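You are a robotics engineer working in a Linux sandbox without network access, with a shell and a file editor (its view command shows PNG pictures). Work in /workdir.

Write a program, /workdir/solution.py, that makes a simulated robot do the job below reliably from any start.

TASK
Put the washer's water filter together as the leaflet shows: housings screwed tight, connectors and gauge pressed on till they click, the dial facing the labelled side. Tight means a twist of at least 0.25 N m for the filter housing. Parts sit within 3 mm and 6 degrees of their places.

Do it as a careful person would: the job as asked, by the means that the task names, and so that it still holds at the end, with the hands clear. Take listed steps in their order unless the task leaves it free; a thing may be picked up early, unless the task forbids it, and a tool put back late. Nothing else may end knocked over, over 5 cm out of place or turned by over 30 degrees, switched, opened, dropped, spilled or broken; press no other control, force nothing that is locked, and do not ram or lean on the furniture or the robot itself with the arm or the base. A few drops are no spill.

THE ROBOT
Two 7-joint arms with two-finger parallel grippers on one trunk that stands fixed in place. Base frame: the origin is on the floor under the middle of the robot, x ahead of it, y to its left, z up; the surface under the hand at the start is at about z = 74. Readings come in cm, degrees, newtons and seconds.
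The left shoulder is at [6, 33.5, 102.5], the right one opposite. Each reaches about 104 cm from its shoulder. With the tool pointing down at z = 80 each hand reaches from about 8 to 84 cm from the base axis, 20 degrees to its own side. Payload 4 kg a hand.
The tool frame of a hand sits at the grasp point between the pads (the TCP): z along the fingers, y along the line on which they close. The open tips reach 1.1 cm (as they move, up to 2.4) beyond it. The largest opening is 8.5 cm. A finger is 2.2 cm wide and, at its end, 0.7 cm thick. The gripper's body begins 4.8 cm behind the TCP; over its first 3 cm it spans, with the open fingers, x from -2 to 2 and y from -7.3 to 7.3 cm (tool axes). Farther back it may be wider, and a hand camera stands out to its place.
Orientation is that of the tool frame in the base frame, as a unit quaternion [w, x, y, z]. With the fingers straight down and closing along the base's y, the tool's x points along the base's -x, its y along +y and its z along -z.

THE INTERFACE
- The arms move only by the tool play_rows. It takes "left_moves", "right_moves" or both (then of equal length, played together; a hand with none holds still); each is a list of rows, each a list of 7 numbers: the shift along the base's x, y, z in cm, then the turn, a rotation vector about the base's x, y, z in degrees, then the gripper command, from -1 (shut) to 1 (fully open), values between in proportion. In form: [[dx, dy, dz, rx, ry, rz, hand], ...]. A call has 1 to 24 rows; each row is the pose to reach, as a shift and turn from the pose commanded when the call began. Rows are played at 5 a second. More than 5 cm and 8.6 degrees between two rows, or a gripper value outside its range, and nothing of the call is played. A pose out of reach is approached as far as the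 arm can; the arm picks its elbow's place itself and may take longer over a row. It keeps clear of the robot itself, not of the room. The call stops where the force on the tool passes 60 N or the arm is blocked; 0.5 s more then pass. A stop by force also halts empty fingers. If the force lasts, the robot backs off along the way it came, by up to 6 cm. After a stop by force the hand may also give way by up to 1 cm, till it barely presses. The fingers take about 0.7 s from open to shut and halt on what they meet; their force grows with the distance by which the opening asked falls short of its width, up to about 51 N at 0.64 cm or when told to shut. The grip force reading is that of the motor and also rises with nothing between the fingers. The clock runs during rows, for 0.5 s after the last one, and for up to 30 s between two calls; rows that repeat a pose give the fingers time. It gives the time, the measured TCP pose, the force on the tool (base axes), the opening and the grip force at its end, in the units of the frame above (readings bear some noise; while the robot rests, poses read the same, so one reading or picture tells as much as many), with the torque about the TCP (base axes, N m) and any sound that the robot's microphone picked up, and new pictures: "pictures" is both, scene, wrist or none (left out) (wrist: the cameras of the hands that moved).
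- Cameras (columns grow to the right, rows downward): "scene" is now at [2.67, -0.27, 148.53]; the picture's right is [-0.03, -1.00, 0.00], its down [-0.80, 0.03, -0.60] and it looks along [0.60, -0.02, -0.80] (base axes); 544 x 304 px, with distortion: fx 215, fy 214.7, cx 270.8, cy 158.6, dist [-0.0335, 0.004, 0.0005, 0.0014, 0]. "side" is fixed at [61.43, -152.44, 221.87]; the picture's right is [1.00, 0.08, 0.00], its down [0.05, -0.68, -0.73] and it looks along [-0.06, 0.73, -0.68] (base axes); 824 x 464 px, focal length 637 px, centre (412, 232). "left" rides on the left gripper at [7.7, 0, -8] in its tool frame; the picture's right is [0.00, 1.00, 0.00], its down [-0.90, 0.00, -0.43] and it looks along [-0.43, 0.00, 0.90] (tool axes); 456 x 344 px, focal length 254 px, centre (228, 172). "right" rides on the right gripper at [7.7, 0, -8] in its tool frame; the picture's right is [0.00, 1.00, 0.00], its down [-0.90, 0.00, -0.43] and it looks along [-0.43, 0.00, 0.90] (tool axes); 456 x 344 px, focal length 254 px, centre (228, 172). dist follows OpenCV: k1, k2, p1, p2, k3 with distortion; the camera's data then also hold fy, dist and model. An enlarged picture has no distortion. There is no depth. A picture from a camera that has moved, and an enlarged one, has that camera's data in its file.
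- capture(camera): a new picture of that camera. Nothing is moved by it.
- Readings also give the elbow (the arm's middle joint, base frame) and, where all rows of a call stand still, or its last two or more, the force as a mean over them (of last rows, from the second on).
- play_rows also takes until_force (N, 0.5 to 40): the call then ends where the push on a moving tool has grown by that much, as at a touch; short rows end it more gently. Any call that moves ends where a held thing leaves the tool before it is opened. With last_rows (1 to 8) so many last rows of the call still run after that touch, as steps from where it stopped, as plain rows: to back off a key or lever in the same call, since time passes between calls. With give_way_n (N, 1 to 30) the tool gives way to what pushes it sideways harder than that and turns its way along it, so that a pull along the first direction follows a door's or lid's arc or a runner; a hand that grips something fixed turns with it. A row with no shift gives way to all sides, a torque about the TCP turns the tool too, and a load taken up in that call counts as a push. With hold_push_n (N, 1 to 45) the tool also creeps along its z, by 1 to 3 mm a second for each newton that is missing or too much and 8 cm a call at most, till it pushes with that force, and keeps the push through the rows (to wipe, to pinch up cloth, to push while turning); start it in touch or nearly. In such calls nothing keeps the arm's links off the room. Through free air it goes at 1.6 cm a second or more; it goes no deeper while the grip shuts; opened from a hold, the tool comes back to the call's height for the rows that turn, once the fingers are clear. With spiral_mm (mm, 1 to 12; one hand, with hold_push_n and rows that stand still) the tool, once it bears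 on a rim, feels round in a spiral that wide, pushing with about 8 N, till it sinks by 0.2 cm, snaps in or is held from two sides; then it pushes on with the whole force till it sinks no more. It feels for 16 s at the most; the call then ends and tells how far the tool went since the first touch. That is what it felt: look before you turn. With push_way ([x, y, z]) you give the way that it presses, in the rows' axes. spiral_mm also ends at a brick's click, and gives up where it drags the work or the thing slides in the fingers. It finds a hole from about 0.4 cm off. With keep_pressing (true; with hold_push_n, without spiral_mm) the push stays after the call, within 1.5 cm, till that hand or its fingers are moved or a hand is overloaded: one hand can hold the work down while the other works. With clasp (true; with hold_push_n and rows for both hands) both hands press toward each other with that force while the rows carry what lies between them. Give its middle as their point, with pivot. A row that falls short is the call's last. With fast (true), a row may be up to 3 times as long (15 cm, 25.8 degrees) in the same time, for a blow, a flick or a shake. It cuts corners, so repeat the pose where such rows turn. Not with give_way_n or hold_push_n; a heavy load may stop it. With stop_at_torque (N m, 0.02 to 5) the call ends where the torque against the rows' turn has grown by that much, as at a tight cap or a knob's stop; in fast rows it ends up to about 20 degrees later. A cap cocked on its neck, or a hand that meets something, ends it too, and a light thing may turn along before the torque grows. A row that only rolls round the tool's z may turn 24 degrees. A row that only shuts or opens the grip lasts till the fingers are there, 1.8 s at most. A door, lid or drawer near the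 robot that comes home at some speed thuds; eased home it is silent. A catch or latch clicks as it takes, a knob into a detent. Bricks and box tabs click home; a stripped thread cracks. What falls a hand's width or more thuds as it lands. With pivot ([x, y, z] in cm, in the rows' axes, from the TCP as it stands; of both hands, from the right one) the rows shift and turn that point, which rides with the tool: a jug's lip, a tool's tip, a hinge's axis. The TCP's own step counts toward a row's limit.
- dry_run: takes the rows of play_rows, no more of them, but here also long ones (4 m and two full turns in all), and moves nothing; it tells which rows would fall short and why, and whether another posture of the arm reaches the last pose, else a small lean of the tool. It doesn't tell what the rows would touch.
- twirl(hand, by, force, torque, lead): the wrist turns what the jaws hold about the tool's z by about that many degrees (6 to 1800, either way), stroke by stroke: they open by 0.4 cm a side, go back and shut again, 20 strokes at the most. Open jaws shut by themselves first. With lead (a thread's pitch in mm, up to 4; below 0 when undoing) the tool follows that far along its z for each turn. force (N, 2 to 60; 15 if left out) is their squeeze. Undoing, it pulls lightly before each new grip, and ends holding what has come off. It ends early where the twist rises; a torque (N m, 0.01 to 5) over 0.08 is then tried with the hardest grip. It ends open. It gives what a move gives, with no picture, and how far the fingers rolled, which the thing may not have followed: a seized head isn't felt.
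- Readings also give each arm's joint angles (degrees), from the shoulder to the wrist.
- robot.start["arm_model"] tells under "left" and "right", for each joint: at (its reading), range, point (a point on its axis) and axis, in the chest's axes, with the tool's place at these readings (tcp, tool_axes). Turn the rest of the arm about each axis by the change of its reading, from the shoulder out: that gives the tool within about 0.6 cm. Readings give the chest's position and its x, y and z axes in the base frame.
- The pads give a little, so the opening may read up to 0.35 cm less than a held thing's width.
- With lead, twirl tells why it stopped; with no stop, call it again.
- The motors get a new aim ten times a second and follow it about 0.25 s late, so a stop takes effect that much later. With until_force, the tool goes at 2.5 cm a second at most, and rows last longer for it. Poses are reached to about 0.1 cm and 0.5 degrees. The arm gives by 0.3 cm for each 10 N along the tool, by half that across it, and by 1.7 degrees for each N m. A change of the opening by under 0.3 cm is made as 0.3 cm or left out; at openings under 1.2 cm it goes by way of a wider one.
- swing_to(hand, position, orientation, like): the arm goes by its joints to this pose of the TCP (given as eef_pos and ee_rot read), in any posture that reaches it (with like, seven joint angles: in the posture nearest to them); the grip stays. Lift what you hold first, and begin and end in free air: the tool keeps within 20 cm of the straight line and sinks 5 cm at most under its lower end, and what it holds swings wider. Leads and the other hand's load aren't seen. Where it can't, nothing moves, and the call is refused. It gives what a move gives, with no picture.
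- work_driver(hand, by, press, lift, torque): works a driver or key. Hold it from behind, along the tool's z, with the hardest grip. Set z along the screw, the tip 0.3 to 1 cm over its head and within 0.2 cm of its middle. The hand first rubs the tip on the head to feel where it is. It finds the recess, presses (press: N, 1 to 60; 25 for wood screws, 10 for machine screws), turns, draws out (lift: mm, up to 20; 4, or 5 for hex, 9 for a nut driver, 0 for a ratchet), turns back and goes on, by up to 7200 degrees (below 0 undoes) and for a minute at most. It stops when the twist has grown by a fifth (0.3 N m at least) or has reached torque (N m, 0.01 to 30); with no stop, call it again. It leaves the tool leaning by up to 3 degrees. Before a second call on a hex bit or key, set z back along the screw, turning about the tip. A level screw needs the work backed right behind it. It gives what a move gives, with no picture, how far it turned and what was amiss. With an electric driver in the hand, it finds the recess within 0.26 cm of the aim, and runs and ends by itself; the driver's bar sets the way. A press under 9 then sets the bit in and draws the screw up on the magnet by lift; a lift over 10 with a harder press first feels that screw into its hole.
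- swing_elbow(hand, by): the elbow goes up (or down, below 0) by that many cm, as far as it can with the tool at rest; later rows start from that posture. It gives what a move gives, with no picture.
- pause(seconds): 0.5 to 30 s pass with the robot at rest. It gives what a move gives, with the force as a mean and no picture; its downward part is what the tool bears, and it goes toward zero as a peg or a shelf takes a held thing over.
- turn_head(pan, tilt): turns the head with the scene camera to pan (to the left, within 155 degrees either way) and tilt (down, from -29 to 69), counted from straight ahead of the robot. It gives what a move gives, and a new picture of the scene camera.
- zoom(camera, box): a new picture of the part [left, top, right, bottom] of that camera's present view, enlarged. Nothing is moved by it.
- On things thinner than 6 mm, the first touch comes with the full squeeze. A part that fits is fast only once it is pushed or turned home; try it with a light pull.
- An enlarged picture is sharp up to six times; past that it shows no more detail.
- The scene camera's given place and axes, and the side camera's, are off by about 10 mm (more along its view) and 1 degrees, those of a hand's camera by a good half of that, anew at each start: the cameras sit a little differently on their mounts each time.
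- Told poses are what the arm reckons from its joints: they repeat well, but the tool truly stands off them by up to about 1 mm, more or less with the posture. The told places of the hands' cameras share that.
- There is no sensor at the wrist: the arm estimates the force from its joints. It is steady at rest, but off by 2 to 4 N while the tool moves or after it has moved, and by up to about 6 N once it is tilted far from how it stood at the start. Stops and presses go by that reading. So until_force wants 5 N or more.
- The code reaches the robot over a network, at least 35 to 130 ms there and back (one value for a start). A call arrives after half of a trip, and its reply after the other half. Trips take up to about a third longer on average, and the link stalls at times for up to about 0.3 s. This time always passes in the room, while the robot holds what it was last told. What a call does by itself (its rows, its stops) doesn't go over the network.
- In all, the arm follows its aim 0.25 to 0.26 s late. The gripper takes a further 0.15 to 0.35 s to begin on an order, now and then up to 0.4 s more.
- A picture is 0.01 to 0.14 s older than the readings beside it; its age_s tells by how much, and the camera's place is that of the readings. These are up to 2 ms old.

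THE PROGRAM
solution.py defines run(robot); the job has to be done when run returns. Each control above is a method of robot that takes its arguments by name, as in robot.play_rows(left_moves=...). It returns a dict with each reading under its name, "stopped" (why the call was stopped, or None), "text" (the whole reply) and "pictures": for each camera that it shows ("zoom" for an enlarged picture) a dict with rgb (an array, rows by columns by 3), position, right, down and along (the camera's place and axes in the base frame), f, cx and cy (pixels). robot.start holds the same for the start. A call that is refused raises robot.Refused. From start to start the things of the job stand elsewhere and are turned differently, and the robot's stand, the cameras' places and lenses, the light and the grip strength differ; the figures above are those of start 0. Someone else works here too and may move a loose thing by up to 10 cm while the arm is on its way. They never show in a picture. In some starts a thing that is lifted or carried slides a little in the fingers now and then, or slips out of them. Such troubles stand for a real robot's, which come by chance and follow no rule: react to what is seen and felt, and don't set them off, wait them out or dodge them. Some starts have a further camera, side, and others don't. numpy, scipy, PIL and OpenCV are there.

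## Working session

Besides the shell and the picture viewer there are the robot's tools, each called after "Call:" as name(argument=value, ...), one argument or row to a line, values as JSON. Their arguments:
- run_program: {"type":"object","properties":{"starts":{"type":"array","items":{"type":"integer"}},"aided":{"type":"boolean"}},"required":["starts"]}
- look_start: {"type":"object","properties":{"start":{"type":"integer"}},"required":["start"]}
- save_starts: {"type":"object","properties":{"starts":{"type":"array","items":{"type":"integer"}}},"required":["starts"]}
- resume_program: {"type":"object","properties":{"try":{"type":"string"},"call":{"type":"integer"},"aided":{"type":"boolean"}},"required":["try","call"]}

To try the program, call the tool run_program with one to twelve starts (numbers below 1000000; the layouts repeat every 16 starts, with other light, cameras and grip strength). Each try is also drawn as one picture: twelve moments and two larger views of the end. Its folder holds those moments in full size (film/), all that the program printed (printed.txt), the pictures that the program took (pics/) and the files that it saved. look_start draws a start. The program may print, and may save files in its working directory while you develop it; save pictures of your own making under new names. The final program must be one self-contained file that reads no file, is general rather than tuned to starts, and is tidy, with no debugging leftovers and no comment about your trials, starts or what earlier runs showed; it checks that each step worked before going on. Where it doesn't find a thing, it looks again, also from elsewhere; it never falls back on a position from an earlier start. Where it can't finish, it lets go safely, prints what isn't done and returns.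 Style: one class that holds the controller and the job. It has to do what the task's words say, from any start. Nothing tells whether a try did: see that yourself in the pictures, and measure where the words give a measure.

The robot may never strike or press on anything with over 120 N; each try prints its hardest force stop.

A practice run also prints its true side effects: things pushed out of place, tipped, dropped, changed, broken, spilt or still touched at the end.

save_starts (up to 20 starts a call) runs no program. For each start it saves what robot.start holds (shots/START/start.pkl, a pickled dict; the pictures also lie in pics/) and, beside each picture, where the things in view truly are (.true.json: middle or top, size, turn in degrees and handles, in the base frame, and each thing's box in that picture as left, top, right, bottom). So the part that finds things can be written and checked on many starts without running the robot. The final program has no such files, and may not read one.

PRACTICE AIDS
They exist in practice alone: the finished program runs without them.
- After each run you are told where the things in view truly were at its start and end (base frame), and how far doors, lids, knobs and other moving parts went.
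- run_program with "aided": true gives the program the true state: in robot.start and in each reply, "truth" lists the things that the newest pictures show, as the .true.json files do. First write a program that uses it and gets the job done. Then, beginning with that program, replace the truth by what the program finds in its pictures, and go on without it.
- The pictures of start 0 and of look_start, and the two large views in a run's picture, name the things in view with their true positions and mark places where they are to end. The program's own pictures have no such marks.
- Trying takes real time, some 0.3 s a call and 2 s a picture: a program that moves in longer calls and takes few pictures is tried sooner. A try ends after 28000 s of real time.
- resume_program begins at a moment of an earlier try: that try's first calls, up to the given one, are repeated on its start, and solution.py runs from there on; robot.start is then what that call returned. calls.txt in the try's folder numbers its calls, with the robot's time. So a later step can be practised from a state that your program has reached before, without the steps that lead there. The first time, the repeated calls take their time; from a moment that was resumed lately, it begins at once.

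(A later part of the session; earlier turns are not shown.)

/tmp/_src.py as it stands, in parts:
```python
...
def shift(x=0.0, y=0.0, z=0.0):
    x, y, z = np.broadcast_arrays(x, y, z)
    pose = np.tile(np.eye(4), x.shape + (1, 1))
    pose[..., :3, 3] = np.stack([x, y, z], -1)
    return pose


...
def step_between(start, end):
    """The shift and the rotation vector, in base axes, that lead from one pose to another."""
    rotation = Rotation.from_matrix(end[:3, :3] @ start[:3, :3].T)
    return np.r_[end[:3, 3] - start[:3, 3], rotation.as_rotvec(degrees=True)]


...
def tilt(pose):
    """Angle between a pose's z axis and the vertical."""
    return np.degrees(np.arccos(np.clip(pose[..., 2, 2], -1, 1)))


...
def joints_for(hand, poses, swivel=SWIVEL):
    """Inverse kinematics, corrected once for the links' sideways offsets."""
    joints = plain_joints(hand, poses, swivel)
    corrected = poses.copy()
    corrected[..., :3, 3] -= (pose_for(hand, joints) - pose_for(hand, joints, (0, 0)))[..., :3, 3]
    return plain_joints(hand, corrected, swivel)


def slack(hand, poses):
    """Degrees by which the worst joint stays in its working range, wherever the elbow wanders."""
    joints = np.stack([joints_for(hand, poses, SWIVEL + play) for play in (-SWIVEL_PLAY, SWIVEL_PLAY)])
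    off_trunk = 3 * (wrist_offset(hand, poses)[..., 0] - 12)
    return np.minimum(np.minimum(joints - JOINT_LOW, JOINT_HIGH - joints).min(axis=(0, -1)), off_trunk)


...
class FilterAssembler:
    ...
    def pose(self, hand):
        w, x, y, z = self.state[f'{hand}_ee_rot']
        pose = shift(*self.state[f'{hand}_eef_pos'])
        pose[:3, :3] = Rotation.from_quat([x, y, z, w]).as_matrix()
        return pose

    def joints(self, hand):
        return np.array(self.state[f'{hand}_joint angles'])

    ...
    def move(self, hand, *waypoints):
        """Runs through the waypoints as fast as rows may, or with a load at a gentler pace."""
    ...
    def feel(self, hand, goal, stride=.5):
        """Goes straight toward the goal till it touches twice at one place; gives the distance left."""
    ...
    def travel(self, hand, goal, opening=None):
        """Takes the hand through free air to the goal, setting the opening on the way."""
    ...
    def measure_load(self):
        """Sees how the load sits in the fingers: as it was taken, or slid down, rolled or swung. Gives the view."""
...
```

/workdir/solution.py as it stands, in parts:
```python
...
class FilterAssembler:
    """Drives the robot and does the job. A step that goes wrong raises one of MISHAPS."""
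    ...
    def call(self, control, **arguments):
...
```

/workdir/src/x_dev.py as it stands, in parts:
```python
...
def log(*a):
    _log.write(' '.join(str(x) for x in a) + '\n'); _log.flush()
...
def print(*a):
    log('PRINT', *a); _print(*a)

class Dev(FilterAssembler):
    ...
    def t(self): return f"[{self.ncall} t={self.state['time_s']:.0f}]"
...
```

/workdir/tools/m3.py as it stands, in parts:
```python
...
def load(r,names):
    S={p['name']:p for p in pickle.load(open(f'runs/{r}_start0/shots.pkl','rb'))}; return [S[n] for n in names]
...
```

```bash
cd /workdir && sed -n 1330,1660p solution.py; cat runs/035_start144/printed.txt; sed -n 190,235p runs/035_start144/calls.txt | cut -c1-260
```

```text
        for way in self.ways_out(part):
            ahead, aside = unit(way), np.cross(unit(way), UP)
            behind = middle + ahead * ((points @ ahead).min() - 1.9)
            for off in (0, .7 * (points @ aside).max() + .6, .7 * (points @ aside).min() - .6):
                pushes.append(self.push_along(part, behind + off * aside + heights, way + ahead))
                if length(pushes[-1][2]) > length(way):
                    return pushes[-1]
        if not any(length(push[2]) > 3 for push in pushes):
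            raise RuntimeError(f'no hand can get at the {part.name}')
        return max(pushes, key=lambda push: length(push[2]))

    # ---------------------------------------------------------------------------- handling

    def hand_for(self, part):
        """The hand on the side of the part's seat."""
        return 'left' if self.seat(part)[1, 3] > 0 else 'right'

    def stand_off(self, hand, part, hold, poses):
        """Brings the open hand over the handiest grasp that the part's poses offer; gives that grasp."""
        grasp = self.best_spin(hand, part, hold, poses) @ hold.pose
        self.travel(hand, standoff(hand, grasp), hold.width + 2 * GAP)
        return grasp

    def take(self, hand, part, hold, poses):
        """Goes down to a grasp of the part and shuts the fingers on it."""
        grasp = self.stand_off(hand, part, hold, poses)
        if part.kind == 'ring':     # its wall is held only if the tips stand on what it lies on
            self.feel(hand, grasp @ shift(z=-1))
            left = self.feel(hand, grasp @ shift(z=.22), .2)
        else:
            self.move(hand, grasp @ shift(z=-5.5))
            left = self.feel(hand, grasp)
        if left > .45:
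            raise RuntimeError(f'the {hand} hand met something on its way to the {part.name}')
        if abs(self.grip(hand, 0) - hold.width) > .4:
            raise RuntimeError(f'the {hand} hand missed the {part.name}')
        in_part = hold.pose @ np.linalg.inv(grasp) @ self.pose(hand)
        self.load, part.pose = SimpleNamespace(hand=hand, part=part, hold=hold, pose=in_part), None

    def pick(self, hand, part, hold):
        """Takes the part after a close look at it; gives False if it was not where it had been."""
        self.stand_off(hand, part, hold, part.pose @ part.spins)
        before = place(part.pose, part.middle)
        self.locate(hand, part)
        if (part.pose is None or length(place(part.pose, part.middle) - before) > 1.5
                or np.isinf(self.effort(hand, part, hold, part.pose @ part.spins).min())):
            return False
        part.misses.append(part.pose)
        self.take(hand, part, hold, part.pose @ part.spins)
        part.misses.clear()
        self.clicked = False
        self.move(hand, shift(z=2.5) @ self.pose(hand))
        return True

    def push_clear(self, part):
        """Pushes a part that can't be gripped where it lies toward a place where it can."""
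        hand, start, way = self.plan_push(part)
        self.travel(hand, standoff(hand, start), 0)
        if self.feel(hand, start) < .8:
            self.feel(hand, shift(*way) @ start, 1)
            part.pose = shift(*(self.pose(hand) - start)[:3, 3]) @ part.pose
            self.move(hand, shift(*-.7 * unit(way)) @ self.pose(hand))
        self.draw_back(hand)
        self.locate(hand, part)

    def ease_ring(self, part):
        """Squeezes a ring that hangs askew on its boss, which makes its raised side slip over the edge."""
        hand, hold = self.hand_for(part), make_hold(1.2, 0, .5, 5.5)
        downhill = np.degrees(np.arctan2(part.pose[1, 2], part.pose[0, 2]))
        poses = shift(*self.seat(part)[:3, 3]) @ turn('z', downhill) @ FACINGS
        self.feel(hand, self.stand_off(hand, part, hold, poses))
        self.grip(hand, hold.width - .6)
        self.open_hand(hand)
        self.draw_back(hand)
        self.fasten(part)

    def open_hand(self, hand):
        narrow = self.load is not None and self.load.part.kind == 'ring'
        if self.load:
            self.load.part.pose, self.load = self.load_pose(), None
        self.grip(hand, self.state[f'{hand}_width'] + (.55 if narrow else 2 * GAP))

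    def draw_back(self, hand):
        self.move(hand, self.pose(hand) @ shift(z=-4), standoff(hand, self.pose(hand)))

    def let_go(self):
        hand = self.load.hand
        self.open_hand(hand)
        self.draw_back(hand)

    def put_down(self, poses):
        """Sets the load on the table in the handiest of the poses."""
        hand, part, hold = self.load.hand, self.load.part, self.load.hold
        for _ in range(6):
            if np.isinf(self.effort(hand, part, hold, poses).min()):    # the fingers stand out below the part
                poses = shift(z=.5) @ poses
        goal = self.best_spin(hand, part, hold, poses)
        self.travel(hand, shift(z=2.5) @ goal @ self.load.pose)
        self.measure_load()
        self.move(hand, shift(z=1) @ goal @ self.load.pose)
        self.feel(hand, shift(z=-.15) @ goal @ self.load.pose, .25)
        self.let_go()

    def put_in(self):
        """Lowers the load into its seat till it rests there."""
        hand, part = self.load.hand, self.load.part
        planned = self.seat_for_planning(part)
        spin = np.linalg.inv(planned) @ self.best_spin(hand, part, self.load.hold, planned @ SPINS)
        above, rest = (shift(z=height - part.seat[2, 3]) for height in (part.entry + 1, part.rest))
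        self.travel(hand, shift(z=.5) @ above @ self.seat(part) @ spin @ self.load.pose)
        for _ in range(2):
            tool = self.seat_seen(self.measure_load(), part) @ spin @ self.load.pose
            self.move(hand, above @ tool)
            if self.lower(hand, part, rest @ tool):
                return
            self.move(hand, shift(z=.5) @ above @ tool)
        raise RuntimeError(f'the {part.name} does not go in')

    def lower(self, hand, part, goal):
        """Lowers the load by feel, trying a little to each side if it lands on a rim; tells whether it went in."""
        if part.kind == 'ring':
            return self.feel(hand, goal) < 1.5
        for ahead, aside in HOPS:
            target = shift(*ahead * np.cross(goal[:3, 1], UP) + aside * goal[:3, 1] - .15 * UP) @ goal
            self.move(hand, shift(z=(self.pose(hand) - target)[2, 3]) @ target)
            if part.kind == 'housing':
                self.feel(hand, shift(z=1.2) @ target)
            if self.feel(hand, target, .25) < min(part.entry - part.rest - .4, 1.4):
                return True
            self.move(hand, shift(z=.5) @ self.pose(hand))
        return False

    # --------------------------------------------------------------------------- fastening

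    def screw_on(self, hand, part):
        """Screws the housing down till it stands up to the twist twice running."""
        self.open_hand(hand)
        foot = place(self.manifold.pose, (0, part.seat[1, 3], part.rest))
        self.move(hand, shift(*foot) @ turn('z', heading(self.pose(hand))) @ part.holds[0].pose)
        for angle, torque in [(1200, TIGHT)] + [(200, TIGHT)] * 3 + [(200, .6 * TIGHT)] * 2:
            reply = self.call('twirl', hand=hand, by=angle, force=25, torque=torque, lead=PITCH)
            if reply['stopped'] and 'twist' not in reply['stopped']:
                raise RuntimeError(reply['stopped'])
            if reply['stopped'] and reply['fingers rolled'] < 20:
                return
        raise RuntimeError(f'the {part.name} does not get tight')

    def press_on(self, hand, part):
        """Presses the held connector till it clicks."""
        for manner in ({'spiral_mm': 4}, {'give_way_n': 3}, {'give_way_n': 1.5}):
            if not self.clicked:
                self.push_down(hand, **manner)
        if not self.clicked:
            raise RuntimeError(f'the {part.name} does not click')
        self.open_hand(hand)

    def turn_gauge(self, gauge, yaw):
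        """Turns the gauge from the given yaw to none, lifted a little so that it can't latch askew."""
        hand, hold = self.hand_for(gauge), make_hold(5.3, 0, 1.2, 1.98, at=turn('z', 90))
        ends = shift(*gauge.pose[:3, 3]) @ turn('z', heading(self.manifold.pose) + np.array([[yaw], [0]])) @ FACINGS
        start, end = ends[:, self.effort(hand, gauge, hold, ends).sum(0).argmin()]
        self.take(hand, gauge, hold, start[None])
        self.clicked = False        # lifting undoes the latch
        angle = (self.joints(hand)[6] - joints_for(hand, end @ hold.pose)[6]) * SIDES[hand]
        self.move(hand, *shift(z=.3) @ start @ turn('z', np.linspace(0, angle, 9)[:-1]) @ hold.pose,
                  shift(z=.3) @ end @ hold.pose)
        self.feel(hand, end @ hold.pose)
        self.let_go()

    def press_gauge(self, gauge):
        """Presses on the gauge's top with the shut fingers."""
        hand, hold = self.hand_for(gauge), make_hold(gauge.height, 0, 0, 0, at=turn('z', 90))
        top = self.best_spin(hand, gauge, hold, self.seat(gauge) @ FACINGS) @ hold.pose
        self.travel(hand, top @ shift(z=-3), 0)
        self.feel(hand, top, .4)
        self.play(hand, np.zeros((10, 6)), hold_push_n=PRESS)
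        self.draw_back(hand)

    def set_gauge(self, gauge):
        """Turns the gauge in its port till the dial faces the labelled side, then presses it till it clicks."""
        for looks in range(7):
            view = self.look_at_seat(gauge)
            gauge.pose = self.inspect(view, gauge)
            if gauge.pose is None:
                raise RuntimeError('the gauge is not in its port')
            yaw = (heading(gauge.pose) - heading(self.manifold.pose) + 90) % 180 - 90
            if abs(yaw) < 45 and not shows_dial(view, gauge.pose):
                yaw += 180
            if abs(yaw) > 7 or not (looks or self.clicked):
                self.turn_gauge(gauge, yaw)
            elif not self.clicked:
                self.press_gauge(gauge)
            else:
                return view
        raise RuntimeError('the gauge is not on as it should be')

    def fasten(self, part):
        """Fastens the part that has been put in its seat, and checks that it is home."""
        if part.kind in ('housing', 'connector') and not self.load:
            self.take(self.hand_for(part), part, part.holds[0], part.pose @ SPINS)
        hand = self.load.hand if self.load else None
        if part.kind == 'housing':
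            self.screw_on(hand, part)
        elif part.kind == 'connector':
            self.press_on(hand, part)
        elif hand:
            self.open_hand(hand)
        if hand:
            self.draw_back(hand)
        if part.kind == 'gauge':
            view = self.set_gauge(part)
        else:
            view = self.look(hand) if hand else self.look_at_seat(part)
        if not (self.is_home(view, part) or self.is_home(self.look_at_seat(part), part)):
            raise RuntimeError(f'the {part.name} does not sit right')
        part.pose, part.seated = self.seat(part), True

    def is_home(self, view, part):
        pose = self.inspect(view, part)
        return pose is not None and length((pose - self.seat(part))[:3, 3]) < .3

    # ---------------------------------------------------------------------------- the steps

    def advance(self, part, only_aside):
        """One move of a part toward its seat, and what fastens it there."""
        if part.pose is None:
            self.search_for(part)
        plan = None if misses_at(part, part.pose) % 3 == 2 else self.plan(part, only_aside)
        if plan is None:
            part.misses.append(part.pose)
            on_boss = part.kind == 'ring' and length((part.pose - self.seat(part))[:2, 3]) < 1.8
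            return self.ease_ring(part) if on_boss else self.push_clear(part)
        hand, hold, goal = plan
        if not self.pick(hand, part, hold):
            return
        if goal is None:
            self.put_in()
            self.fasten(part)
        else:
            self.put_down(goal @ (SPINS if tilt(goal) < 45 else part.spins))

    def free_hands(self):
        """Sets down what is held, unless it is in its seat, and draws back a hand that is low over the table."""
        if self.load:
            hand, part = self.load.hand, self.load.part
            if length((self.load_pose() - self.seat(part))[:3, 3]) > 1.7:
                self.move(hand, shift(z=2.5) @ self.pose(hand))
                rests = np.array([np.eye(4)] * part.stands + list(part.lying))
                self.put_down((self.free_places(part)[:6, None, None] @ rests[:, None] @ part.spins).reshape(-1, 4, 4))
        for hand in SIDES:
            if self.pose(hand)[2, 3] < self.table + 16:
                self.open_hand(hand)
                self.draw_back(hand)

    def take_up_again(self, part):
        """After a mishap, fastens the part if it is in its seat; else it has to be looked for."""
        self.free_hands()
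        part.pose = None
        part.pose = self.inspect(self.look_at_seat(part), part)
        if part.pose is not None and (part.kind in ('housing', 'connector', 'gauge')
                                      or (part.pose - self.seat(part))[2, 3] < .3):
            self.fasten(part)

    def hemmed_in(self, part):
        """Tells whether a late part lies where the housings will leave no room for a hand."""
        if part.pose is None or part.kind in ('ring', 'cartridge', 'housing'):
            return False
        x, y, _ = place(np.linalg.inv(self.manifold.pose) @ part.pose, part.middle)
        return min(np.hypot(x, y - boss) for boss, _ in BOSSES.values()) < 8.5

    def work_on(self, part, only_aside=False):
        """Fits a part, or only moves it out of a tight spot, looking again after each mishap."""
        mishap = False
        for _ in range(20):
            try:
                if mishap:
                    self.take_up_again(part)
                else:
                    self.advance(part, only_aside)
                mishap = False
            except MISHAPS as trouble:
                print(f'Looking again, as {trouble}.')
                mishap = True
            if part.seated or only_aside and not mishap and part.pose is not None and not self.hemmed_in(part):
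                return
            if part.vain_searches > 2:
                break
        if not only_aside:
            raise RuntimeError(f'the {part.name} could not be fitted')

    def prepare(self):
        """Surveys the table, with the head turned another way each time that it fails."""
        for self.gaze in GAZES:
            try:
                return self.survey()
            except MISHAPS as trouble:
                print(f'Looking again, as {trouble}.')
        raise RuntimeError('the table could not be surveyed')

    def withdraw(self):
        for _ in range(3):
            try:
                self.free_hands()
                for hand in SIDES:
                    self.park(hand)
                return
            except MISHAPS as trouble:
                print(f'The hands are not clear yet, as {trouble}.')

    def run(self):
        try:
            self.prepare()
            for part in filter(self.hemmed_in, self.parts):
                self.work_on(part, only_aside=True)
            for part in self.parts:
                self.work_on(part)
        except RuntimeError as trouble:
            print(f'Stopped, as {trouble}.')
        self.withdraw()
        missing = [part.name for part in self.parts if not part.seated]
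        print(f'Not fitted: {", ".join(missing)}.' if missing else 'The filter is put together.')


def run(robot):
    FilterAssembler(robot).run()
Looking again, as the left arm falls short.
Looking again, as the left arm falls short.
Looking again, as the left arm falls short.
Looking again, as the left arm falls short.
Looking again, as stopped in row 3 (left hand): the held thing left the tool; the commanded pose is now the measured one.
Looking again, as the housing of the carbon stage slipped out of the fingers.
Looking again, as the outlet connector slipped out of the fingers.
The filter is put together.
190 391.6 s play_rows
191 393.2 s play_rows
192 393.3 s capture
193 394.3 s play_rows
194 395.1 s play_rows
195 398.1 s play_rows
196 399.8 s play_rows
197 401.4 s play_rows
198 406.1 s play_rows
199 406.8 s play_rows
200 408.0 s play_rows
201 410.6 s swing_to
202 411.8 s play_rows
203 412.8 s play_rows
204 414.3 s play_rows
205 415.5 s play_rows
206 416.5 s swing_to
207 417.7 s play_rows
208 418.6 s play_rows
209 420.2 s play_rows
210 421.4 s play_rows
211 422.2 s swing_to
212 423.4 s play_rows
213 424.4 s play_rows
214 425.9 s play_rows
215 427.1 s play_rows
216 427.9 s swing_to
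217 429.1 s play_rows
218 430.1 s play_rows
219 431.6 s play_rows
220 432.9 s play_rows
221 433.7 s play_rows
222 436.6 s play_rows
223 437.4 s play_rows
224 441.2 s play_rows
225 442.0 s play_rows
226 443.0 s pause
227 443.1 s capture
228 446.8 s play_rows
229 447.6 s play_rows
230 448.7 s turn_head
231 448.8 s zoom
232 448.9 s zoom
233 449.0 s zoom
234 449.1 s zoom
235 449.2 s zoom
```

```bash
cd /workdir && ls runs/035_start144 runs/035_start144/pics | head -120 && cat build.sh && ls exp src && cat src/*dev* 2>/dev/null | head -120; sed -n 165,200p runs/035_start144/calls.txt
```

```text
runs/035_start144:
calls.txt
film
film.png
pics
printed.txt
solution.py

runs/035_start144/pics:
000_left.json
000_left.png
000_right.json
000_right.png
000_scene.json
000_scene.png
000_side.json
000_side.png
006_scene.json
006_scene.png
007_zoom.json
007_zoom.png
008_zoom.json
008_zoom.png
009_zoom.json
009_zoom.png
010_zoom.json
010_zoom.png
011_zoom.json
011_zoom.png
012_zoom.json
012_zoom.png
013_zoom.json
013_zoom.png
014_zoom.json
014_zoom.png
015_zoom.json
015_zoom.png
016_zoom.json
016_zoom.png
021_right.json
021_right.png
026_right.json
026_right.png
031_right.json
031_right.png
039_left.json
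039_left.png
044_left.json
044_left.png
048_left.json
048_left.png
053_left.json
053_left.png
063_left.json
063_left.png
069_left.json
069_left.png
076_right.json
076_right.png
085_right.json
085_right.png
091_right.json
091_right.png
095_right.json
095_right.png
106_right.json
106_right.png
111_right.json
111_right.png
115_right.json
115_right.png
125_right.json
125_right.png
132_right.json
132_right.png
136_right.json
136_right.png
146_right.json
146_right.png
153_right.json
153_right.png
156_right.json
156_right.png
166_right.json
166_right.png
173_right.json
173_right.png
179_left.json
179_left.png
182_left.json
182_left.png
191_left.json
191_left.png
199_left.json
199_left.png
208_left.json
208_left.png
224_left.json
224_left.png
227_left.json
227_left.png
264_right.json
264_right.png
267_scene.json
267_scene.png
268_zoom.json
268_zoom.png
269_zoom.json
269_zoom.png
270_zoom.json
270_zoom.png
271_zoom.json
271_zoom.png
272_zoom.json
272_zoom.png
273_zoom.json
273_zoom.png
274_zoom.json
274_zoom.png
275_zoom.json
#!/bin/sh
# build.sh [dev [experiment.py]]
cd /workdir; cat src/[a-w]_*.py > solution.py
if [ "$1" = dev ]; then cat src/x_dev.py $2 >> solution.py; fi
python -m pyflakes solution.py 2>/dev/null; python -c "import ast;ast.parse(open('solution.py').read())"; wc -l solution.py
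exp:
chaos.py
e1.py
e10.py
e11.py
e12.py
e2.py
e3.py
e4.py
e5.py
e6.py
e7.py
e8.py
e9.py
kin.py
lib.py
ring2.py
ring3.py
roll.py
tw.py
x_data.py

src:
a_geo.py
b_things.py
c_sight.py
d_motion.py
e_look.py
f_plan.py
g_job.py
x_dev.py


# ---- development harness (logging only)
import pickle, time, traceback
np.set_printoptions(precision=2, suppress=True, linewidth=200)
_log = open('log.txt', 'w')
def log(*a):
    _log.write(' '.join(str(x) for x in a) + '\n'); _log.flush()
_print = print
def print(*a):
    log('PRINT', *a); _print(*a)

class Dev(FilterAssembler):
    recs = []; ncall = 0; truth = None; pic = None; tag = ''
    def t(self): return f"[{self.ncall} t={self.state['time_s']:.0f}]"
    def call(self, control, **k):
        t = self.state['time_s']; self.ncall += 1
        try: r = super().call(control, **k)
        except RuntimeError as e:
            log(self.t(), '   CALLFAIL', control, e, (self.state.get('stopped') or '')[:40], 'at', self.state['left_eef_pos' if 'left_moves' in k or k.get('hand') == 'left' else 'right_eef_pos']); raise
        if r.get('truth'): self.truth = r['truth']
        if control == 'capture': self.pic = r['pictures'][k['camera']]
        if control == 'twirl': log(self.t(), '   twirl', k['by'], r['fingers rolled'], r['strokes'], r['stopped'])
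        if control == 'swing_to': log(self.t(), '   SWING', round(r['time_s'] - t, 1))
        extra = [l for l in r['text'].split('\n') if any(w in l for w in ('reach', 'heard', 'went since', 'short'))]
        if control != 'twirl' and (r.get('stopped') or extra):
            h = k.get('hand') or ('left' if 'left_moves' in k else 'right')
            log(self.t(), '   STOP', (r.get('stopped') or '').split('; the comm')[0].replace('the force on the tool changed by as much as was asked', 'touch')[11:130], extra, 'z', r[h + '_eef_pos'][2], 'F', r[h + '_force'], 'T', r[h + '_wrist_torque'], {a: b for a, b in k.items() if a in ('hold_push_n', 'position')})
        return r
    def miss(self, part, pose):
        if pose is None: return 'NONE'
        c = place(pose, part.middle); word = {'ring': 'ring', 'housing': 'housing'}.get(part.kind, part.name)
        ts = [t for t in self.truth or [] if word in t['name']]
        txt = f'at {c} tilt {tilt(pose):.0f}'
        if ts:
            t = min(ts, key=lambda t: length(c - t['centre'])); txt += f" err {c - t['centre']} true tilt {t.get('tilt')}"
        return txt
    def look(self, hand):
        v = super().look(hand); tag, self.tag = self.tag, 'other'
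        self.recs.append(dict(tag=tag, call=self.ncall, hand=hand, pic=self.pic, tool=self.pose(hand), width=self.state[hand + '_width'], err=self.mount_error[hand],
                              poses=[t.pose for t in (self.manifold, self.leaflet, *self.parts)], truth=self.truth,
                              load=self.load and (self.parts.index(self.load.part) if False else [p is self.load.part for p in self.parts].index(True), self.load.pose)))
        return v
    def calibrate_hand(self, hand):
        self.tag = 'cal'; M = super().calibrate_hand(hand); log(self.t(), 'cal', hand, step_between(np.eye(4), M), step_between(np.eye(4), self.mount_error[hand])); return M
    def take_stock(self, *v):
        super().take_stock(*v); log(self.t(), 'stock: leaflet', None if self.leaflet.pose is None else self.leaflet.pose[:3, 3], 'missing', [p.name for p in self.parts if p.pose is None], 'at', ' '.join('%s(%.0f,%.0f)' % (p.kind[:3], *place(p.pose, p.middle)[:2]) for p in self.parts if p.pose is not None and not p.seated))
    def plan(self, part, *a):
        t0 = time.time(); plan = super().plan(part, *a)
        if plan is None: log(self.t(), 'NOPLAN', part.name, self.miss(part, part.pose)); return None
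        hand, hold, goal = plan
        log(self.t(), 'PLAN', part.name, self.miss(part, part.pose)[:40], hand, 'hold', [h is hold for h in part.holds].index(True), 'w', hold.width, 'seat' if goal is None else f'{goal[:3, 3]} tilt {tilt(goal):.0f}', f'{time.time() - t0:.1f}s'); return hand, hold, goal
    def plan_push(self, part):
        t0 = time.time(); hand, a, b = super().plan_push(part)
        log(self.t(), 'PUSH', part.name, self.miss(part, part.pose), hand, a[:3, 3], b, f'lean {180 - tilt(a):.0f} {time.time() - t0:.1f}s'); return hand, a, b
    def locate(self, hand, part):
        self.tag = 'locate ' + part.name; super().locate(hand, part); log(self.t(), ' locate', self.miss(part, part.pose))
    def stand_off(self, *a):
        self.grasp = super().stand_off(*a); return self.grasp
    def look_from(self, hand, point, distance, *a):
        if not a: log(self.t(), ' LOOK from above', hand, np.array(point)); self.tag = 'above ' + self.working.name
        return super().look_from(hand, point, distance, *a)
    def take(self, hand, part, hold, poses):
        try: super().take(hand, part, hold, poses)
        finally: log(self.t(), ' take w', self.state[hand + '_width'], 'gf', self.state[hand + '_gripper_force'], 'off', step_between(self.grasp, self.pose(hand)), 'F', self.state[hand + '_force'])
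    def measure_load(self):
        self.tag = 'load ' + self.load.part.name; before = self.load_pose(); v = super().measure_load(); now = self.load_pose(); p = self.load.part
        log(self.t(), ' load change', step_between(before, now), self.miss(p, now)[-45:], 'agree', round(agreement(v, p.pieces, now), 2), 'w', self.state[self.load.hand + '_width']); return v
    def seat_seen(self, view, part):
        s = super().seat_seen(view, part); log(self.t(), ' seat', s[:3, 3], (s - self.manifold.pose @ part.seat)[:2, 3]); return s
    def feel(self, hand, goal, *a):
        left = super().feel(hand, goal, *a)
        if left > .25: log(self.t(), ' feel left', round(left, 2))
        return left
    def inspect(self, view, part):
        self.recs[-1]['tag'] = 'inspect ' + part.name; P = super().inspect(view, part)
        log(self.t(), ' inspect', None if P is None else ((P - self.manifold.pose @ part.seat)[:3, 3], round(agreement(view, part.pieces, P), 2)), self.miss(part, P), *(['yaw', round(heading(P), 1), 'dial', shows_dial(view, P)] if part.kind == 'gauge' and P is not None else [])); return P
    def work_on(self, part, only_aside=False):
        self.troubles = 0; self.working = part; super().work_on(part, only_aside)
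    def take_up_again(self, part):
        self.troubles += 1
        if self.troubles > 7: raise KeyError('too many troubles')
        super().take_up_again(part)
def run(robot):
    d = Dev(robot)
    try: d.run()
    except Exception: log(traceback.format_exc()); _print('CRASH')
    log(d.t(), 'end')
    pickle.dump(d.recs, open('recs.pkl', 'wb'))
165 237.8 s play_rows
166 238.8 s play_rows
167 242.8 s play_rows
168 243.6 s play_rows
169 243.7 s capture
170 244.8 s play_rows
171 245.6 s play_rows
172 248.4 s play_rows
173 250.1 s play_rows
174 250.9 s play_rows
175 254.6 s play_rows
176 255.3 s play_rows
177 255.4 s capture
178 256.7 s play_rows
179 257.5 s play_rows
180 261.4 s play_rows
181 263.0 s play_rows
182 264.2 s play_rows
183 265.0 s play_rows
184 326.9 s twirl
185 356.8 s twirl
186 371.8 s twirl
187 384.5 s twirl
188 386.2 s play_rows
189 386.3 s capture
190 391.6 s play_rows
191 393.2 s play_rows
192 393.3 s capture
193 394.3 s play_rows
194 395.1 s play_rows
195 398.1 s play_rows
196 399.8 s play_rows
197 401.4 s play_rows
198 406.1 s play_rows
199 406.8 s play_rows
200 408.0 s play_rows
```

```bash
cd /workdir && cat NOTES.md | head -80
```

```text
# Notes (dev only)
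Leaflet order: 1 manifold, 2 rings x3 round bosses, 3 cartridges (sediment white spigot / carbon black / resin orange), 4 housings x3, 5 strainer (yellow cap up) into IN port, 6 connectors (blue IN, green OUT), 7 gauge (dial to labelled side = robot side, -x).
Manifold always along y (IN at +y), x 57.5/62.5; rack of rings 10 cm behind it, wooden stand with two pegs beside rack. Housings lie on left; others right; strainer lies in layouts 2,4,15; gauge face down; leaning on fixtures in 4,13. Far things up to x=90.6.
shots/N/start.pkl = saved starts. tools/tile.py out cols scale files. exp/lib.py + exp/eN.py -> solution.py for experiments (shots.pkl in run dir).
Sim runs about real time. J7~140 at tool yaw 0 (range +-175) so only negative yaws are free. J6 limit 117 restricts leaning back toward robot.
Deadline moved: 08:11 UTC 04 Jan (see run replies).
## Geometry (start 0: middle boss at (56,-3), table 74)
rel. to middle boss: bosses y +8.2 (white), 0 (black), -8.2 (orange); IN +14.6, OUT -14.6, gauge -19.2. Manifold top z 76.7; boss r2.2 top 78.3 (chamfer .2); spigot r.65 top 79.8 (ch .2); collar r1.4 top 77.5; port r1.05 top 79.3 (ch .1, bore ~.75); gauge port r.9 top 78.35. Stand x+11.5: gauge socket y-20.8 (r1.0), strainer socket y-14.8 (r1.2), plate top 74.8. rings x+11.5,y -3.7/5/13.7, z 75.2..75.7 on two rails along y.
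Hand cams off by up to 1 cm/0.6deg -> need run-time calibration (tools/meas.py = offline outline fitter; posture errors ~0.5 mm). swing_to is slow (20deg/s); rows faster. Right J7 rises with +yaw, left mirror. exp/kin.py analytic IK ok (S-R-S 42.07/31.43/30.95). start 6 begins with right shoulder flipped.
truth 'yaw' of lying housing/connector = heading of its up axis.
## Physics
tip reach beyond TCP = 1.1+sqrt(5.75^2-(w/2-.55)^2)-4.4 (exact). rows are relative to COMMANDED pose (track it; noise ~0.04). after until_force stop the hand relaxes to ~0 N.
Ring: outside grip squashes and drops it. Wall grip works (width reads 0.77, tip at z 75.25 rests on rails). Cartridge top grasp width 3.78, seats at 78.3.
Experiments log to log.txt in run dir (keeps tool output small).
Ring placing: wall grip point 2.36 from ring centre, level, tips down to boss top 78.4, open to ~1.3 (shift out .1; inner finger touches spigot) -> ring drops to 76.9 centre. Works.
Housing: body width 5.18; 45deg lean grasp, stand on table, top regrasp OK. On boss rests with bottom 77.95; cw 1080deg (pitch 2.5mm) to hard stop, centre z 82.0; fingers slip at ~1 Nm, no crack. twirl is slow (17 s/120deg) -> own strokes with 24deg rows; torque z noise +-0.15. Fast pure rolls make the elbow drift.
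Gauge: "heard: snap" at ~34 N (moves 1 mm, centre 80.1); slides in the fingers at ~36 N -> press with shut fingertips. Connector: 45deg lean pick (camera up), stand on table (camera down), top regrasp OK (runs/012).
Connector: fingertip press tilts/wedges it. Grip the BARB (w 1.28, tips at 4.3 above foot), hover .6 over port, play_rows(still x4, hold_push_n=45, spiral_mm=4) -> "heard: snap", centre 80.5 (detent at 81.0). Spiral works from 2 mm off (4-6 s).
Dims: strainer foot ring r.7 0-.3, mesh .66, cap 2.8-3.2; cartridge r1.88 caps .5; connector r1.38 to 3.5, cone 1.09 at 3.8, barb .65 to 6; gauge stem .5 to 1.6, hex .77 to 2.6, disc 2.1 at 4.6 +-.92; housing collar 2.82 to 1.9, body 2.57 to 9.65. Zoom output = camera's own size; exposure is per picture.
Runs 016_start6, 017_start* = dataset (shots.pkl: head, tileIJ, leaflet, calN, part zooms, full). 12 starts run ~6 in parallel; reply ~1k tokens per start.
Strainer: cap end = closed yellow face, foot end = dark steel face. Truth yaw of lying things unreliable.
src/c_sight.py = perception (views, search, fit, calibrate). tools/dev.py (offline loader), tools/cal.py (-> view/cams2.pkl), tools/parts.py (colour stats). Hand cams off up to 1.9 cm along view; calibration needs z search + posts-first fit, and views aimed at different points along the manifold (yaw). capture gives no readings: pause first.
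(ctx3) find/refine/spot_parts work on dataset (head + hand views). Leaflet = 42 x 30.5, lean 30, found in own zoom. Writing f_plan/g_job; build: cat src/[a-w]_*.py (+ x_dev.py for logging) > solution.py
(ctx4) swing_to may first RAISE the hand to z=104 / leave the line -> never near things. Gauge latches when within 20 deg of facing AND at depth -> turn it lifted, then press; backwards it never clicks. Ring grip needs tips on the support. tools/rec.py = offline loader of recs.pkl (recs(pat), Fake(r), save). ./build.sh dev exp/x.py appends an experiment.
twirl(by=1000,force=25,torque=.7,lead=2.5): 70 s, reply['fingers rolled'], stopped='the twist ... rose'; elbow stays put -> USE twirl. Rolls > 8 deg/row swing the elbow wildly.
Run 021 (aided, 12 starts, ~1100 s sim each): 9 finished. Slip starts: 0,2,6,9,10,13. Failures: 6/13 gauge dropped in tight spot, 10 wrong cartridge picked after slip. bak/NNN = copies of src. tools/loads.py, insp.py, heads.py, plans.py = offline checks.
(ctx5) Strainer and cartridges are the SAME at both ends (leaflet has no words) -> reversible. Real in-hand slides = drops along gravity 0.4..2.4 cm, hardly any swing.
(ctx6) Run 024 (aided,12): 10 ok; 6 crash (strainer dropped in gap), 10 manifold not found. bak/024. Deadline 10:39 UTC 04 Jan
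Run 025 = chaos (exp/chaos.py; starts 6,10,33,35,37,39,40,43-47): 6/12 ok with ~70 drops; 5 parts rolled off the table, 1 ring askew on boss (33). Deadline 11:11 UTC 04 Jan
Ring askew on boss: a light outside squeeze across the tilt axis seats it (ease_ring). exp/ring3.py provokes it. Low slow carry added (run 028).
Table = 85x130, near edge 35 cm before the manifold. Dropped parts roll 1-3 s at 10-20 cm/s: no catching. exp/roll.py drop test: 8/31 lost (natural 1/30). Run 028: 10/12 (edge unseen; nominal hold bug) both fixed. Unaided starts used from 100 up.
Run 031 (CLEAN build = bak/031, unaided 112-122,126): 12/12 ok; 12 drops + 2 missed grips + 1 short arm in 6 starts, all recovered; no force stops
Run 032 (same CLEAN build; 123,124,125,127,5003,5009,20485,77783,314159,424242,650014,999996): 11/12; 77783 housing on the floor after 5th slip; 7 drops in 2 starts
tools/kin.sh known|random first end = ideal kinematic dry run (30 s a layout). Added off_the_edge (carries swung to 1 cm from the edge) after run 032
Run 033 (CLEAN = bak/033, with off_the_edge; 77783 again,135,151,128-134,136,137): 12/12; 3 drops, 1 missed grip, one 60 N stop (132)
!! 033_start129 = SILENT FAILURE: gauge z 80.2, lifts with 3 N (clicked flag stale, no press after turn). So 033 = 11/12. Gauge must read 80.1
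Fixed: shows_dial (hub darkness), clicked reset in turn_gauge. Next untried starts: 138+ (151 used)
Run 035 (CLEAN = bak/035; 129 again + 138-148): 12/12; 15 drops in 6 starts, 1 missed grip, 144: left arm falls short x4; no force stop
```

```bash
cd /workdir && cat > exp/short.py <<'EOF'

class Dev(Dev):
    def reached(self, hand, goal):
        ok = super().reached(hand, goal)
        if not ok:
            log(self.t(), '   NOT REACHED', hand, 'miss', step_between(self.pose(hand), goal), 'goal', goal[:3, 3], 'z', goal[:3, 2], 'joints', self.joints(hand), 'planned', joints_for(hand, goal), 'slack', slack(hand, goal), 'F', self.state[hand + '_force'], 'T', self.state[hand + '_wrist_torque'])
        return ok
EOF
./build.sh dev exp/short.py
```

```text
1750 solution.py
```

Call:
run_program(
  starts=[144],
)

```text
start 144: the program ran to its end; ended at 1045 s after 450 calls; force stops 0; side effects: none; picture: runs/036_start144/film.png
truly, at the start (base frame, cm): sealing ring middle [67.5, 10.7, 75.4], turned -90.0 degrees; sediment cartridge middle [72.0, -33.7, 78.0], turned 159.0 degrees; sealing ring middle [67.5, 2.0, 75.4], turned -90.0 degrees; carbon cartridge middle [78.9, -28.6, 78.0], turned -29.0 degrees; sealing ring middle [67.5, -6.7, 75.4], turned -90.0 degrees; resin cartridge middle [62.5, -31.5, 78.0], turned -56.0 degrees; mesh strainer middle [49.5, -31.3, 75.6], turned 34.0 degrees; filter housing middle [40.3, 6.8, 76.8], turned 65.0 degrees; filter housing middle [58.2, 25.2, 76.8], turned -79.0 degrees; filter housing middle [73.2, 33.5, 76.8], turned 87.0 degrees; inlet connector middle [77.0, -41.1, 75.4], turned 151.0 degrees; outlet connector middle [34.4, -26.0, 75.4], turned -124.0 degrees; pressure gauge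 middle [41.5, -5.4, 75.0], turned 3.0 degrees
truly, at the end (base frame, cm): sealing ring middle [56.0, 5.1, 76.9], turned -90.0 degrees; sediment cartridge middle [56.0, 5.2, 82.3], turned -178.0 degrees; sealing ring middle [56.0, -3.1, 76.9], turned -63.0 degrees; carbon cartridge middle [56.0, -2.9, 82.3], turned 28.0 degrees; sealing ring middle [56.1, -11.2, 76.9], turned -41.0 degrees; resin cartridge middle [56.0, -11.1, 82.3], turned -34.0 degrees; mesh strainer middle [56.0, 11.6, 79.1], turned 65.0 degrees; filter housing middle [56.0, -11.2, 82.0], turned -52.0 degrees; filter housing middle [56.0, 5.2, 82.0], turned 74.0 degrees; filter housing middle [56.0, -3.0, 82.1], turned -159.0 degrees; inlet connector middle [56.0, 11.6, 80.5], turned -54.0 degrees; outlet connector middle [56.0, -17.6, 80.5], turned -169.0 degrees; pressure gauge middle [56.0, -22.2, 80.1], turned -90.0 degrees
The filter is put together.
```

```bash
cd /workdir && ./build.sh && cmp solution.py bak/035/solution_clean.py; grep -n "NOT REACHED\|PRINT\|SWING" runs/036_start144/log.txt | cut -c1-400; grep -n -A22 "PLAN housing of the carbon" runs/036_start144/log.txt | cut -c1-260 | head -70; diff <(cut -d' ' -f4- runs/035_start144/calls.txt) <(cut -d' ' -f4- runs/036_start144/calls.txt) | head; sed -n 186,204p runs/036_start144/calls.txt
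```

```text
1654 solution.py
93:[291 t=770]    SWING 5.6
96:[302 t=790]    SWING 3.7
110:[349 t=869]    SWING 2.9
113:[359 t=885]    SWING 2.9
123:[386 t=925]    SWING 2.5
136:PRINT The filter is put together.
55:[185 t=377] PLAN housing of the carbon stage at [73.22 33.4  76.82] tilt 90 left hold 5 w 5.17 [65.   28.   74.01] tilt 0 2.4s
56-[188 t=382]  locate at [73.11 33.51 76.81] tilt 90
57-[192 t=389]  take w 5.15 gf 39.6 off [ 0.01  0.02  0.03  0.34  0.24 -0.13] F [-2.2, 3.1, -0.7]
58-[196 t=395]  load change [-0.09 -0.07  0.04 -0.79  0.41  0.01] at [65.   28.04 81.38] tilt 1 agree 0.63 w 5.15
59-[198 t=398]  feel left 0.29
60:[200 t=400] PLAN housing of the carbon stage at [65.01 27.99 78.98] tilt 0 left hold 0 w 5.17 seat 0.7s
61-[203 t=404]  locate at [65.03 27.96 78.85] tilt 0
62-[207 t=411]  take w 5.21 gf 39.2 off [-0.06  0.07 -0.06  0.02 -0.11  0.1 ] F [-0.8, 0.8, 0.3]
63-[211 t=418]  load change [ 0.02  0.13  0.04  0.08 -0.09 -0.01] at [55.96 -2.8  92.61] tilt 0 agree 0.74 w 5.21
64-[211 t=418]  seat [55.97 -2.95 77.21] [-0. -0.]
65-[218 t=488]    twirl 1200 770.0 5 None
66-[219 t=519]    twirl 200 200.0 3 None
67-[220 t=535]    twirl 200 98.0 3 the twist at the wrist rose to the torque asked for
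68-[221 t=548]    twirl 200 1.0 2 the twist at the wrist rose to the torque asked for
69-[223 t=549]  inspect (array([-0.05, -0.06,  0.04]), np.float64(0.74)) at [55.91 -3.03 82.07] tilt 0
70-[223 t=549] PLAN housing of the resin stage at [40.25  6.88 76.82] tilt 90 left hold 4 w 5.17 [40.    7.   74.01] tilt 0 2.3s
71-[226 t=557]  locate at [40.27  6.85 76.82] tilt 90
72-[230 t=563]  take w 5.15 gf 39.5 off [-0.01  0.03  0.02 -0.07  0.04  0.18] F [-1.8, 1.1, 2.1]
73-[234 t=570]  load change [-0.12  0.03 -0.08 -0.18  0.69 -0.01] at [39.84  7.   81.24] tilt 1 agree 0.62 w 5.15
74-[236 t=573]    STOP row 5 (left hand): touch [] z 84.12 F [-2.4, 0.2, 1.9] T [-0.11, -0.27, 0.36] {}
75-[236 t=573]  feel left 0.3
76-[238 t=576] PLAN housing of the resin stage at [40.08  6.97 78.97] tilt 0 right hold 0 w 5.17 seat 0.7s
77-[243 t=586]  locate at [40.31  7.17 78.83] tilt 0
78-[247 t=594]  take w 5.12 gf 39.1 off [ 0.05 -0.02  0.07 -0.09 -0.11  0.01] F [0.3, -0.8, 3.0]
79-[251 t=600]  load change [ 0.   -0.06 -0.03 -0.41 -0.21 -0.01] at [ 55.88 -11.17  92.61] tilt 0 agree 0.76 w 5.12
80-[251 t=600]  seat [ 55.96 -11.15  77.21] [0. 0.]
81-[258 t=677]    twirl 1200 1010.0 6 None
82-[259 t=702]    twirl 200 70.0 3 the twist at the wrist rose to the torque asked for
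139d138
< play_rows
154,156d152
< capture
< play_rows
< play_rows
200,222c196
< play_rows
< swing_to
< play_rows
186 381.6 s play_rows
187 382.5 s play_rows
188 382.6 s capture
189 383.6 s play_rows
190 384.6 s play_rows
191 387.3 s play_rows
192 389.0 s play_rows
193 390.0 s play_rows
194 393.9 s play_rows
195 394.7 s play_rows
196 394.8 s capture
197 396.0 s play_rows
198 397.6 s play_rows
199 399.0 s play_rows
200 400.0 s play_rows
201 403.4 s play_rows
202 404.2 s play_rows
203 404.3 s capture
204 405.3 s play_rows
```

```bash
cd /workdir && cat src/[a-w]_*.py > solution.py && cat >> solution.py <<'EOF'

def run(robot):
    np.set_printoptions(precision=1, suppress=True, linewidth=200)
    s = robot.start
    print(s['text'][:700])
    j = FilterAssembler(robot)
    j.call('pause', seconds=.5)
    P = j.pose('left')
    print('pose', P[:3, 3], 'z', P[:3, 2].round(2).tolist(), 'x', P[:3, 0].round(2).tolist(), 'joints', j.joints('left'), 'planned', joints_for('left', P), 'slack', slack('left', P))
    j.call('capture', camera='left')
EOF
```

```text
(no output)
```

Call:
resume_program(
  try="035_start144",
  call=199,
)

```text
start 144: the program ran to its end; ended at 408 s after 2 calls; force stops 0; side effects: ut filter bowl2 is still touched; picture: runs/037_start144/film.png
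truly, at the start (base frame, cm): sealing ring middle [67.5, 10.7, 75.4], turned -90.0 degrees; sediment cartridge middle [72.0, -33.7, 78.0], turned 159.0 degrees; sealing ring middle [67.5, 2.0, 75.4], turned -90.0 degrees; carbon cartridge middle [78.9, -28.6, 78.0], turned -29.0 degrees; sealing ring middle [67.5, -6.7, 75.4], turned -90.0 degrees; resin cartridge middle [62.5, -31.5, 78.0], turned -56.0 degrees; mesh strainer middle [49.5, -31.3, 75.6], turned 34.0 degrees; filter housing middle [40.3, 6.8, 76.8], turned 65.0 degrees; filter housing middle [58.2, 25.2, 76.8], turned -79.0 degrees; filter housing middle [73.2, 33.5, 76.8], turned 87.0 degrees; inlet connector middle [77.0, -41.1, 75.4], turned 151.0 degrees; outlet connector middle [34.4, -26.0, 75.4], turned -124.0 degrees; pressure gauge middle [41.5, -5.4, 75.0], turned 3.0 degrees
truly, at the end (base frame, cm): sealing ring middle [56.0, 5.1, 76.9], turned -93.0 degrees; sediment cartridge middle [56.0, 5.3, 82.3], turned -176.0 degrees; sealing ring middle [56.0, -3.0, 76.9], turned -57.0 degrees; carbon cartridge middle [56.0, -2.9, 82.3], turned 26.0 degrees; sealing ring middle [56.1, -11.2, 76.9], turned -52.0 degrees; resin cartridge middle [56.0, -11.2, 82.3], turned -37.0 degrees; mesh strainer middle [49.5, -31.3, 75.6], turned 34.0 degrees; filter housing middle [40.3, 6.8, 76.8], turned 65.0 degrees; filter housing middle [56.0, 5.2, 82.0], turned 159.0 degrees; filter housing middle [65.0, 27.9, 78.9], turned -109.0 degrees; inlet connector middle [77.0, -41.1, 75.4], turned 151.0 degrees; outlet connector middle [34.4, -26.0, 75.4], turned -124.0 degrees; pressure gauge middle [41.5, -5.4, 75.0], turned 3.0 degrees; leaflet middle [86.5, -1.4, 87.3], turned -79.0 degrees
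time_s: 406.8
left_eef_pos: [64.73, 27.45, 83.97]
left_ee_rot: [0.332, -0.464, 0.798, 0.193]
left_force: [-3.1, -3.3, 19.8]
left_wrist_torque: [0.23, 0.62, 0.16]
left_width: 5.08
left_gripper_force: 39.2
left_joint angles: [26.1, 51.1, -1.7, 86.5, 58.6, 58.1, 52.7]
left_elbow: [35.6, 19.09, 128.9]
right_eef_pos: [35.86, -60.05, 104.01]
right_ee_rot: [-0.003, 0.767, 0.642, -0.001]
right_force: [0.8, -0.5, -1.0]
right_wrist_torque: [-0.06, 0.14, -0.04]
right_width: 4.65
right_gripper_force: 0.2
right_joint angles: [-50.6, 14.5, -10.8, 91.2, 2.9, 74.9, 119.2]
right_elbow: [12.21, -41.41, 143.32]
left joints allow a turn about the tool's z of: [130.0, -310.0]
chest position: [-0.03, -0.01, 102.4
pose [64.7 27.4 84. ] z [0.35, 0.62, -0.7] x [-0.35, -0.61, -0.71] joints [26.3 51.2 -1.5 86.4 58.7 58.3 52.5] planned [ 12.   54.9 -27.2  85.8  74.9  73.   45.4] slack 31.39198458500769
```

```bash
cd /workdir && ./build.sh; grep -H -i "force\|blocked\|short" runs/03[0-5]_start*/printed.txt | cut -c1-330; for f in $(grep -l -i "passed\|blocked" runs/03[0-3]_start*/log.txt 2>/dev/null); do echo $f; grep -n -B7 -A6 -i "passed\|blocked" $f | cut -c1-240 | head -40; done
```

```text
1654 solution.py
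runs/031_start120/printed.txt:Looking again, as the left arm falls short.
runs/035_start144/printed.txt:Looking again, as the left arm falls short.
runs/035_start144/printed.txt:Looking again, as the left arm falls short.
runs/035_start144/printed.txt:Looking again, as the left arm falls short.
runs/035_start144/printed.txt:Looking again, as the left arm falls short.
runs/030_start107/log.txt
112-[349 t=891] PLAN outlet connector at [ 50.04 -28.04  76.97] tilt 0 right hold 0 w 1.28 seat 2.2s
113-[352 t=895]  locate at [ 50.08 -28.07  76.99] tilt 0
114-[356 t=901]  take w 1.27 gf 36.3 off [ 0.01 -0.02  0.1   0.02  0.06 -0.33] F [-0.1, -1.6, 2.6]
115-[360 t=905]  load change [-0.11 -0.02 -0.04 -0.08 -0.05  0.  ] at [ 55.89 -12.68  85.06] tilt 0 agree 0.69 w 1.27
116-[360 t=905]  seat [ 55.99 -12.67  77.51] [ 0.01 -0.05]
117-[363 t=910]    STOP row 12 (right hand): touch [] z 85.78 F [0.3, 1.4, 1.8] T [-0.36, 0.19, 0.21] {}
118-[364 t=920]    STOP row 15 (right hand): it sank and bears again, or is held from two sides ['the right tool went since the first touch: [0.16, -0.2, -1.27]'] z 84.23 F [-1.9, 0.9, 1.3] T [-0.18, 0.09, -0.03] {'hold_push_n': 45.0}
119:[365 t=922]    STOP row 11 (right hand): the force on the tool passed its limit at 60 N (the readings are from after the stop) ['heard: snap'] z 83.73 F [-2.0, 0.6, 0.6] T [0.22, 0.1, 0.1] {'hold_push_n': 45.0}
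120-[368 t=924]  inspect (array([-0.02,  0.04,  0.06]), np.float64(0.69)) at [ 55.98 -12.59  80.55] tilt 0
121-[368 t=924] PLAN gauge at [ 56.91 -23.07  74.95] tilt 90 right hold 65 w 4.19 [ 53.33 -25.1   74.97] tilt 90 18.8s
122-[371 t=934]  locate at [ 56.84 -23.04  74.95] tilt 90
123-[375 t=941]  take w 4.16 gf 36.5 off [-0.05 -0.01 -0.09 -0.1   0.49 -0.17] F [-1.1, 0.1, 0.4]
124-[379 t=945]  load change [-0.12  0.03 -0.03 -0.21  0.37  1.25] at [ 54.95 -27.85  77.46] tilt 90 agree 0.71 w 4.16
125-[383 t=952] PLAN gauge at [ 55.02 -28.07  75.01] tilt 90 right hold 9 w 4.19 seat 7.4s
```

```bash
cd /workdir && python - <<'EOF'
import glob
old = """        self.travel(hand, shift(z=2.5) @ goal @ self.load.pose)
        self.measure_load()
        self.move(hand, shift(z=1) @ goal @ self.load.pose)
"""
new = """        self.travel(hand, shift(z=3.5) @ goal @ self.load.pose)
        self.measure_load()
        self.feel(hand, shift(z=1) @ goal @ self.load.pose)
"""
n = 0
for f in glob.glob('src/[a-w]_*.py'):
    s = open(f).read()
    if old in s:
        open(f, 'w').write(s.replace(old, new)); n += 1
print(n)
EOF
cat > exp/slid.py <<'EOF'

class Dev(Dev):
    slides = [2.2, 2.8, 3.2]
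    def reached(self, hand, goal):
        ok = super().reached(hand, goal)
        if not ok:
            log(self.t(), '   NOT REACHED', hand, 'miss', step_between(self.pose(hand), goal), 'slack', slack(hand, goal), 'F', self.state[hand + '_force'])
        return ok
    def take(self, hand, part, hold, poses):
        if part.kind == 'housing' and abs(tilt(part.pose) - 90) < 20 and self.slides:
            d = self.slides.pop(); log('FAKE SLIDE', d)
            poses = poses @ shift(z=d)
        super().take(hand, part, hold, poses)
EOF
./build.sh dev exp/slid.py
```

```text
1
1756 solution.py
```

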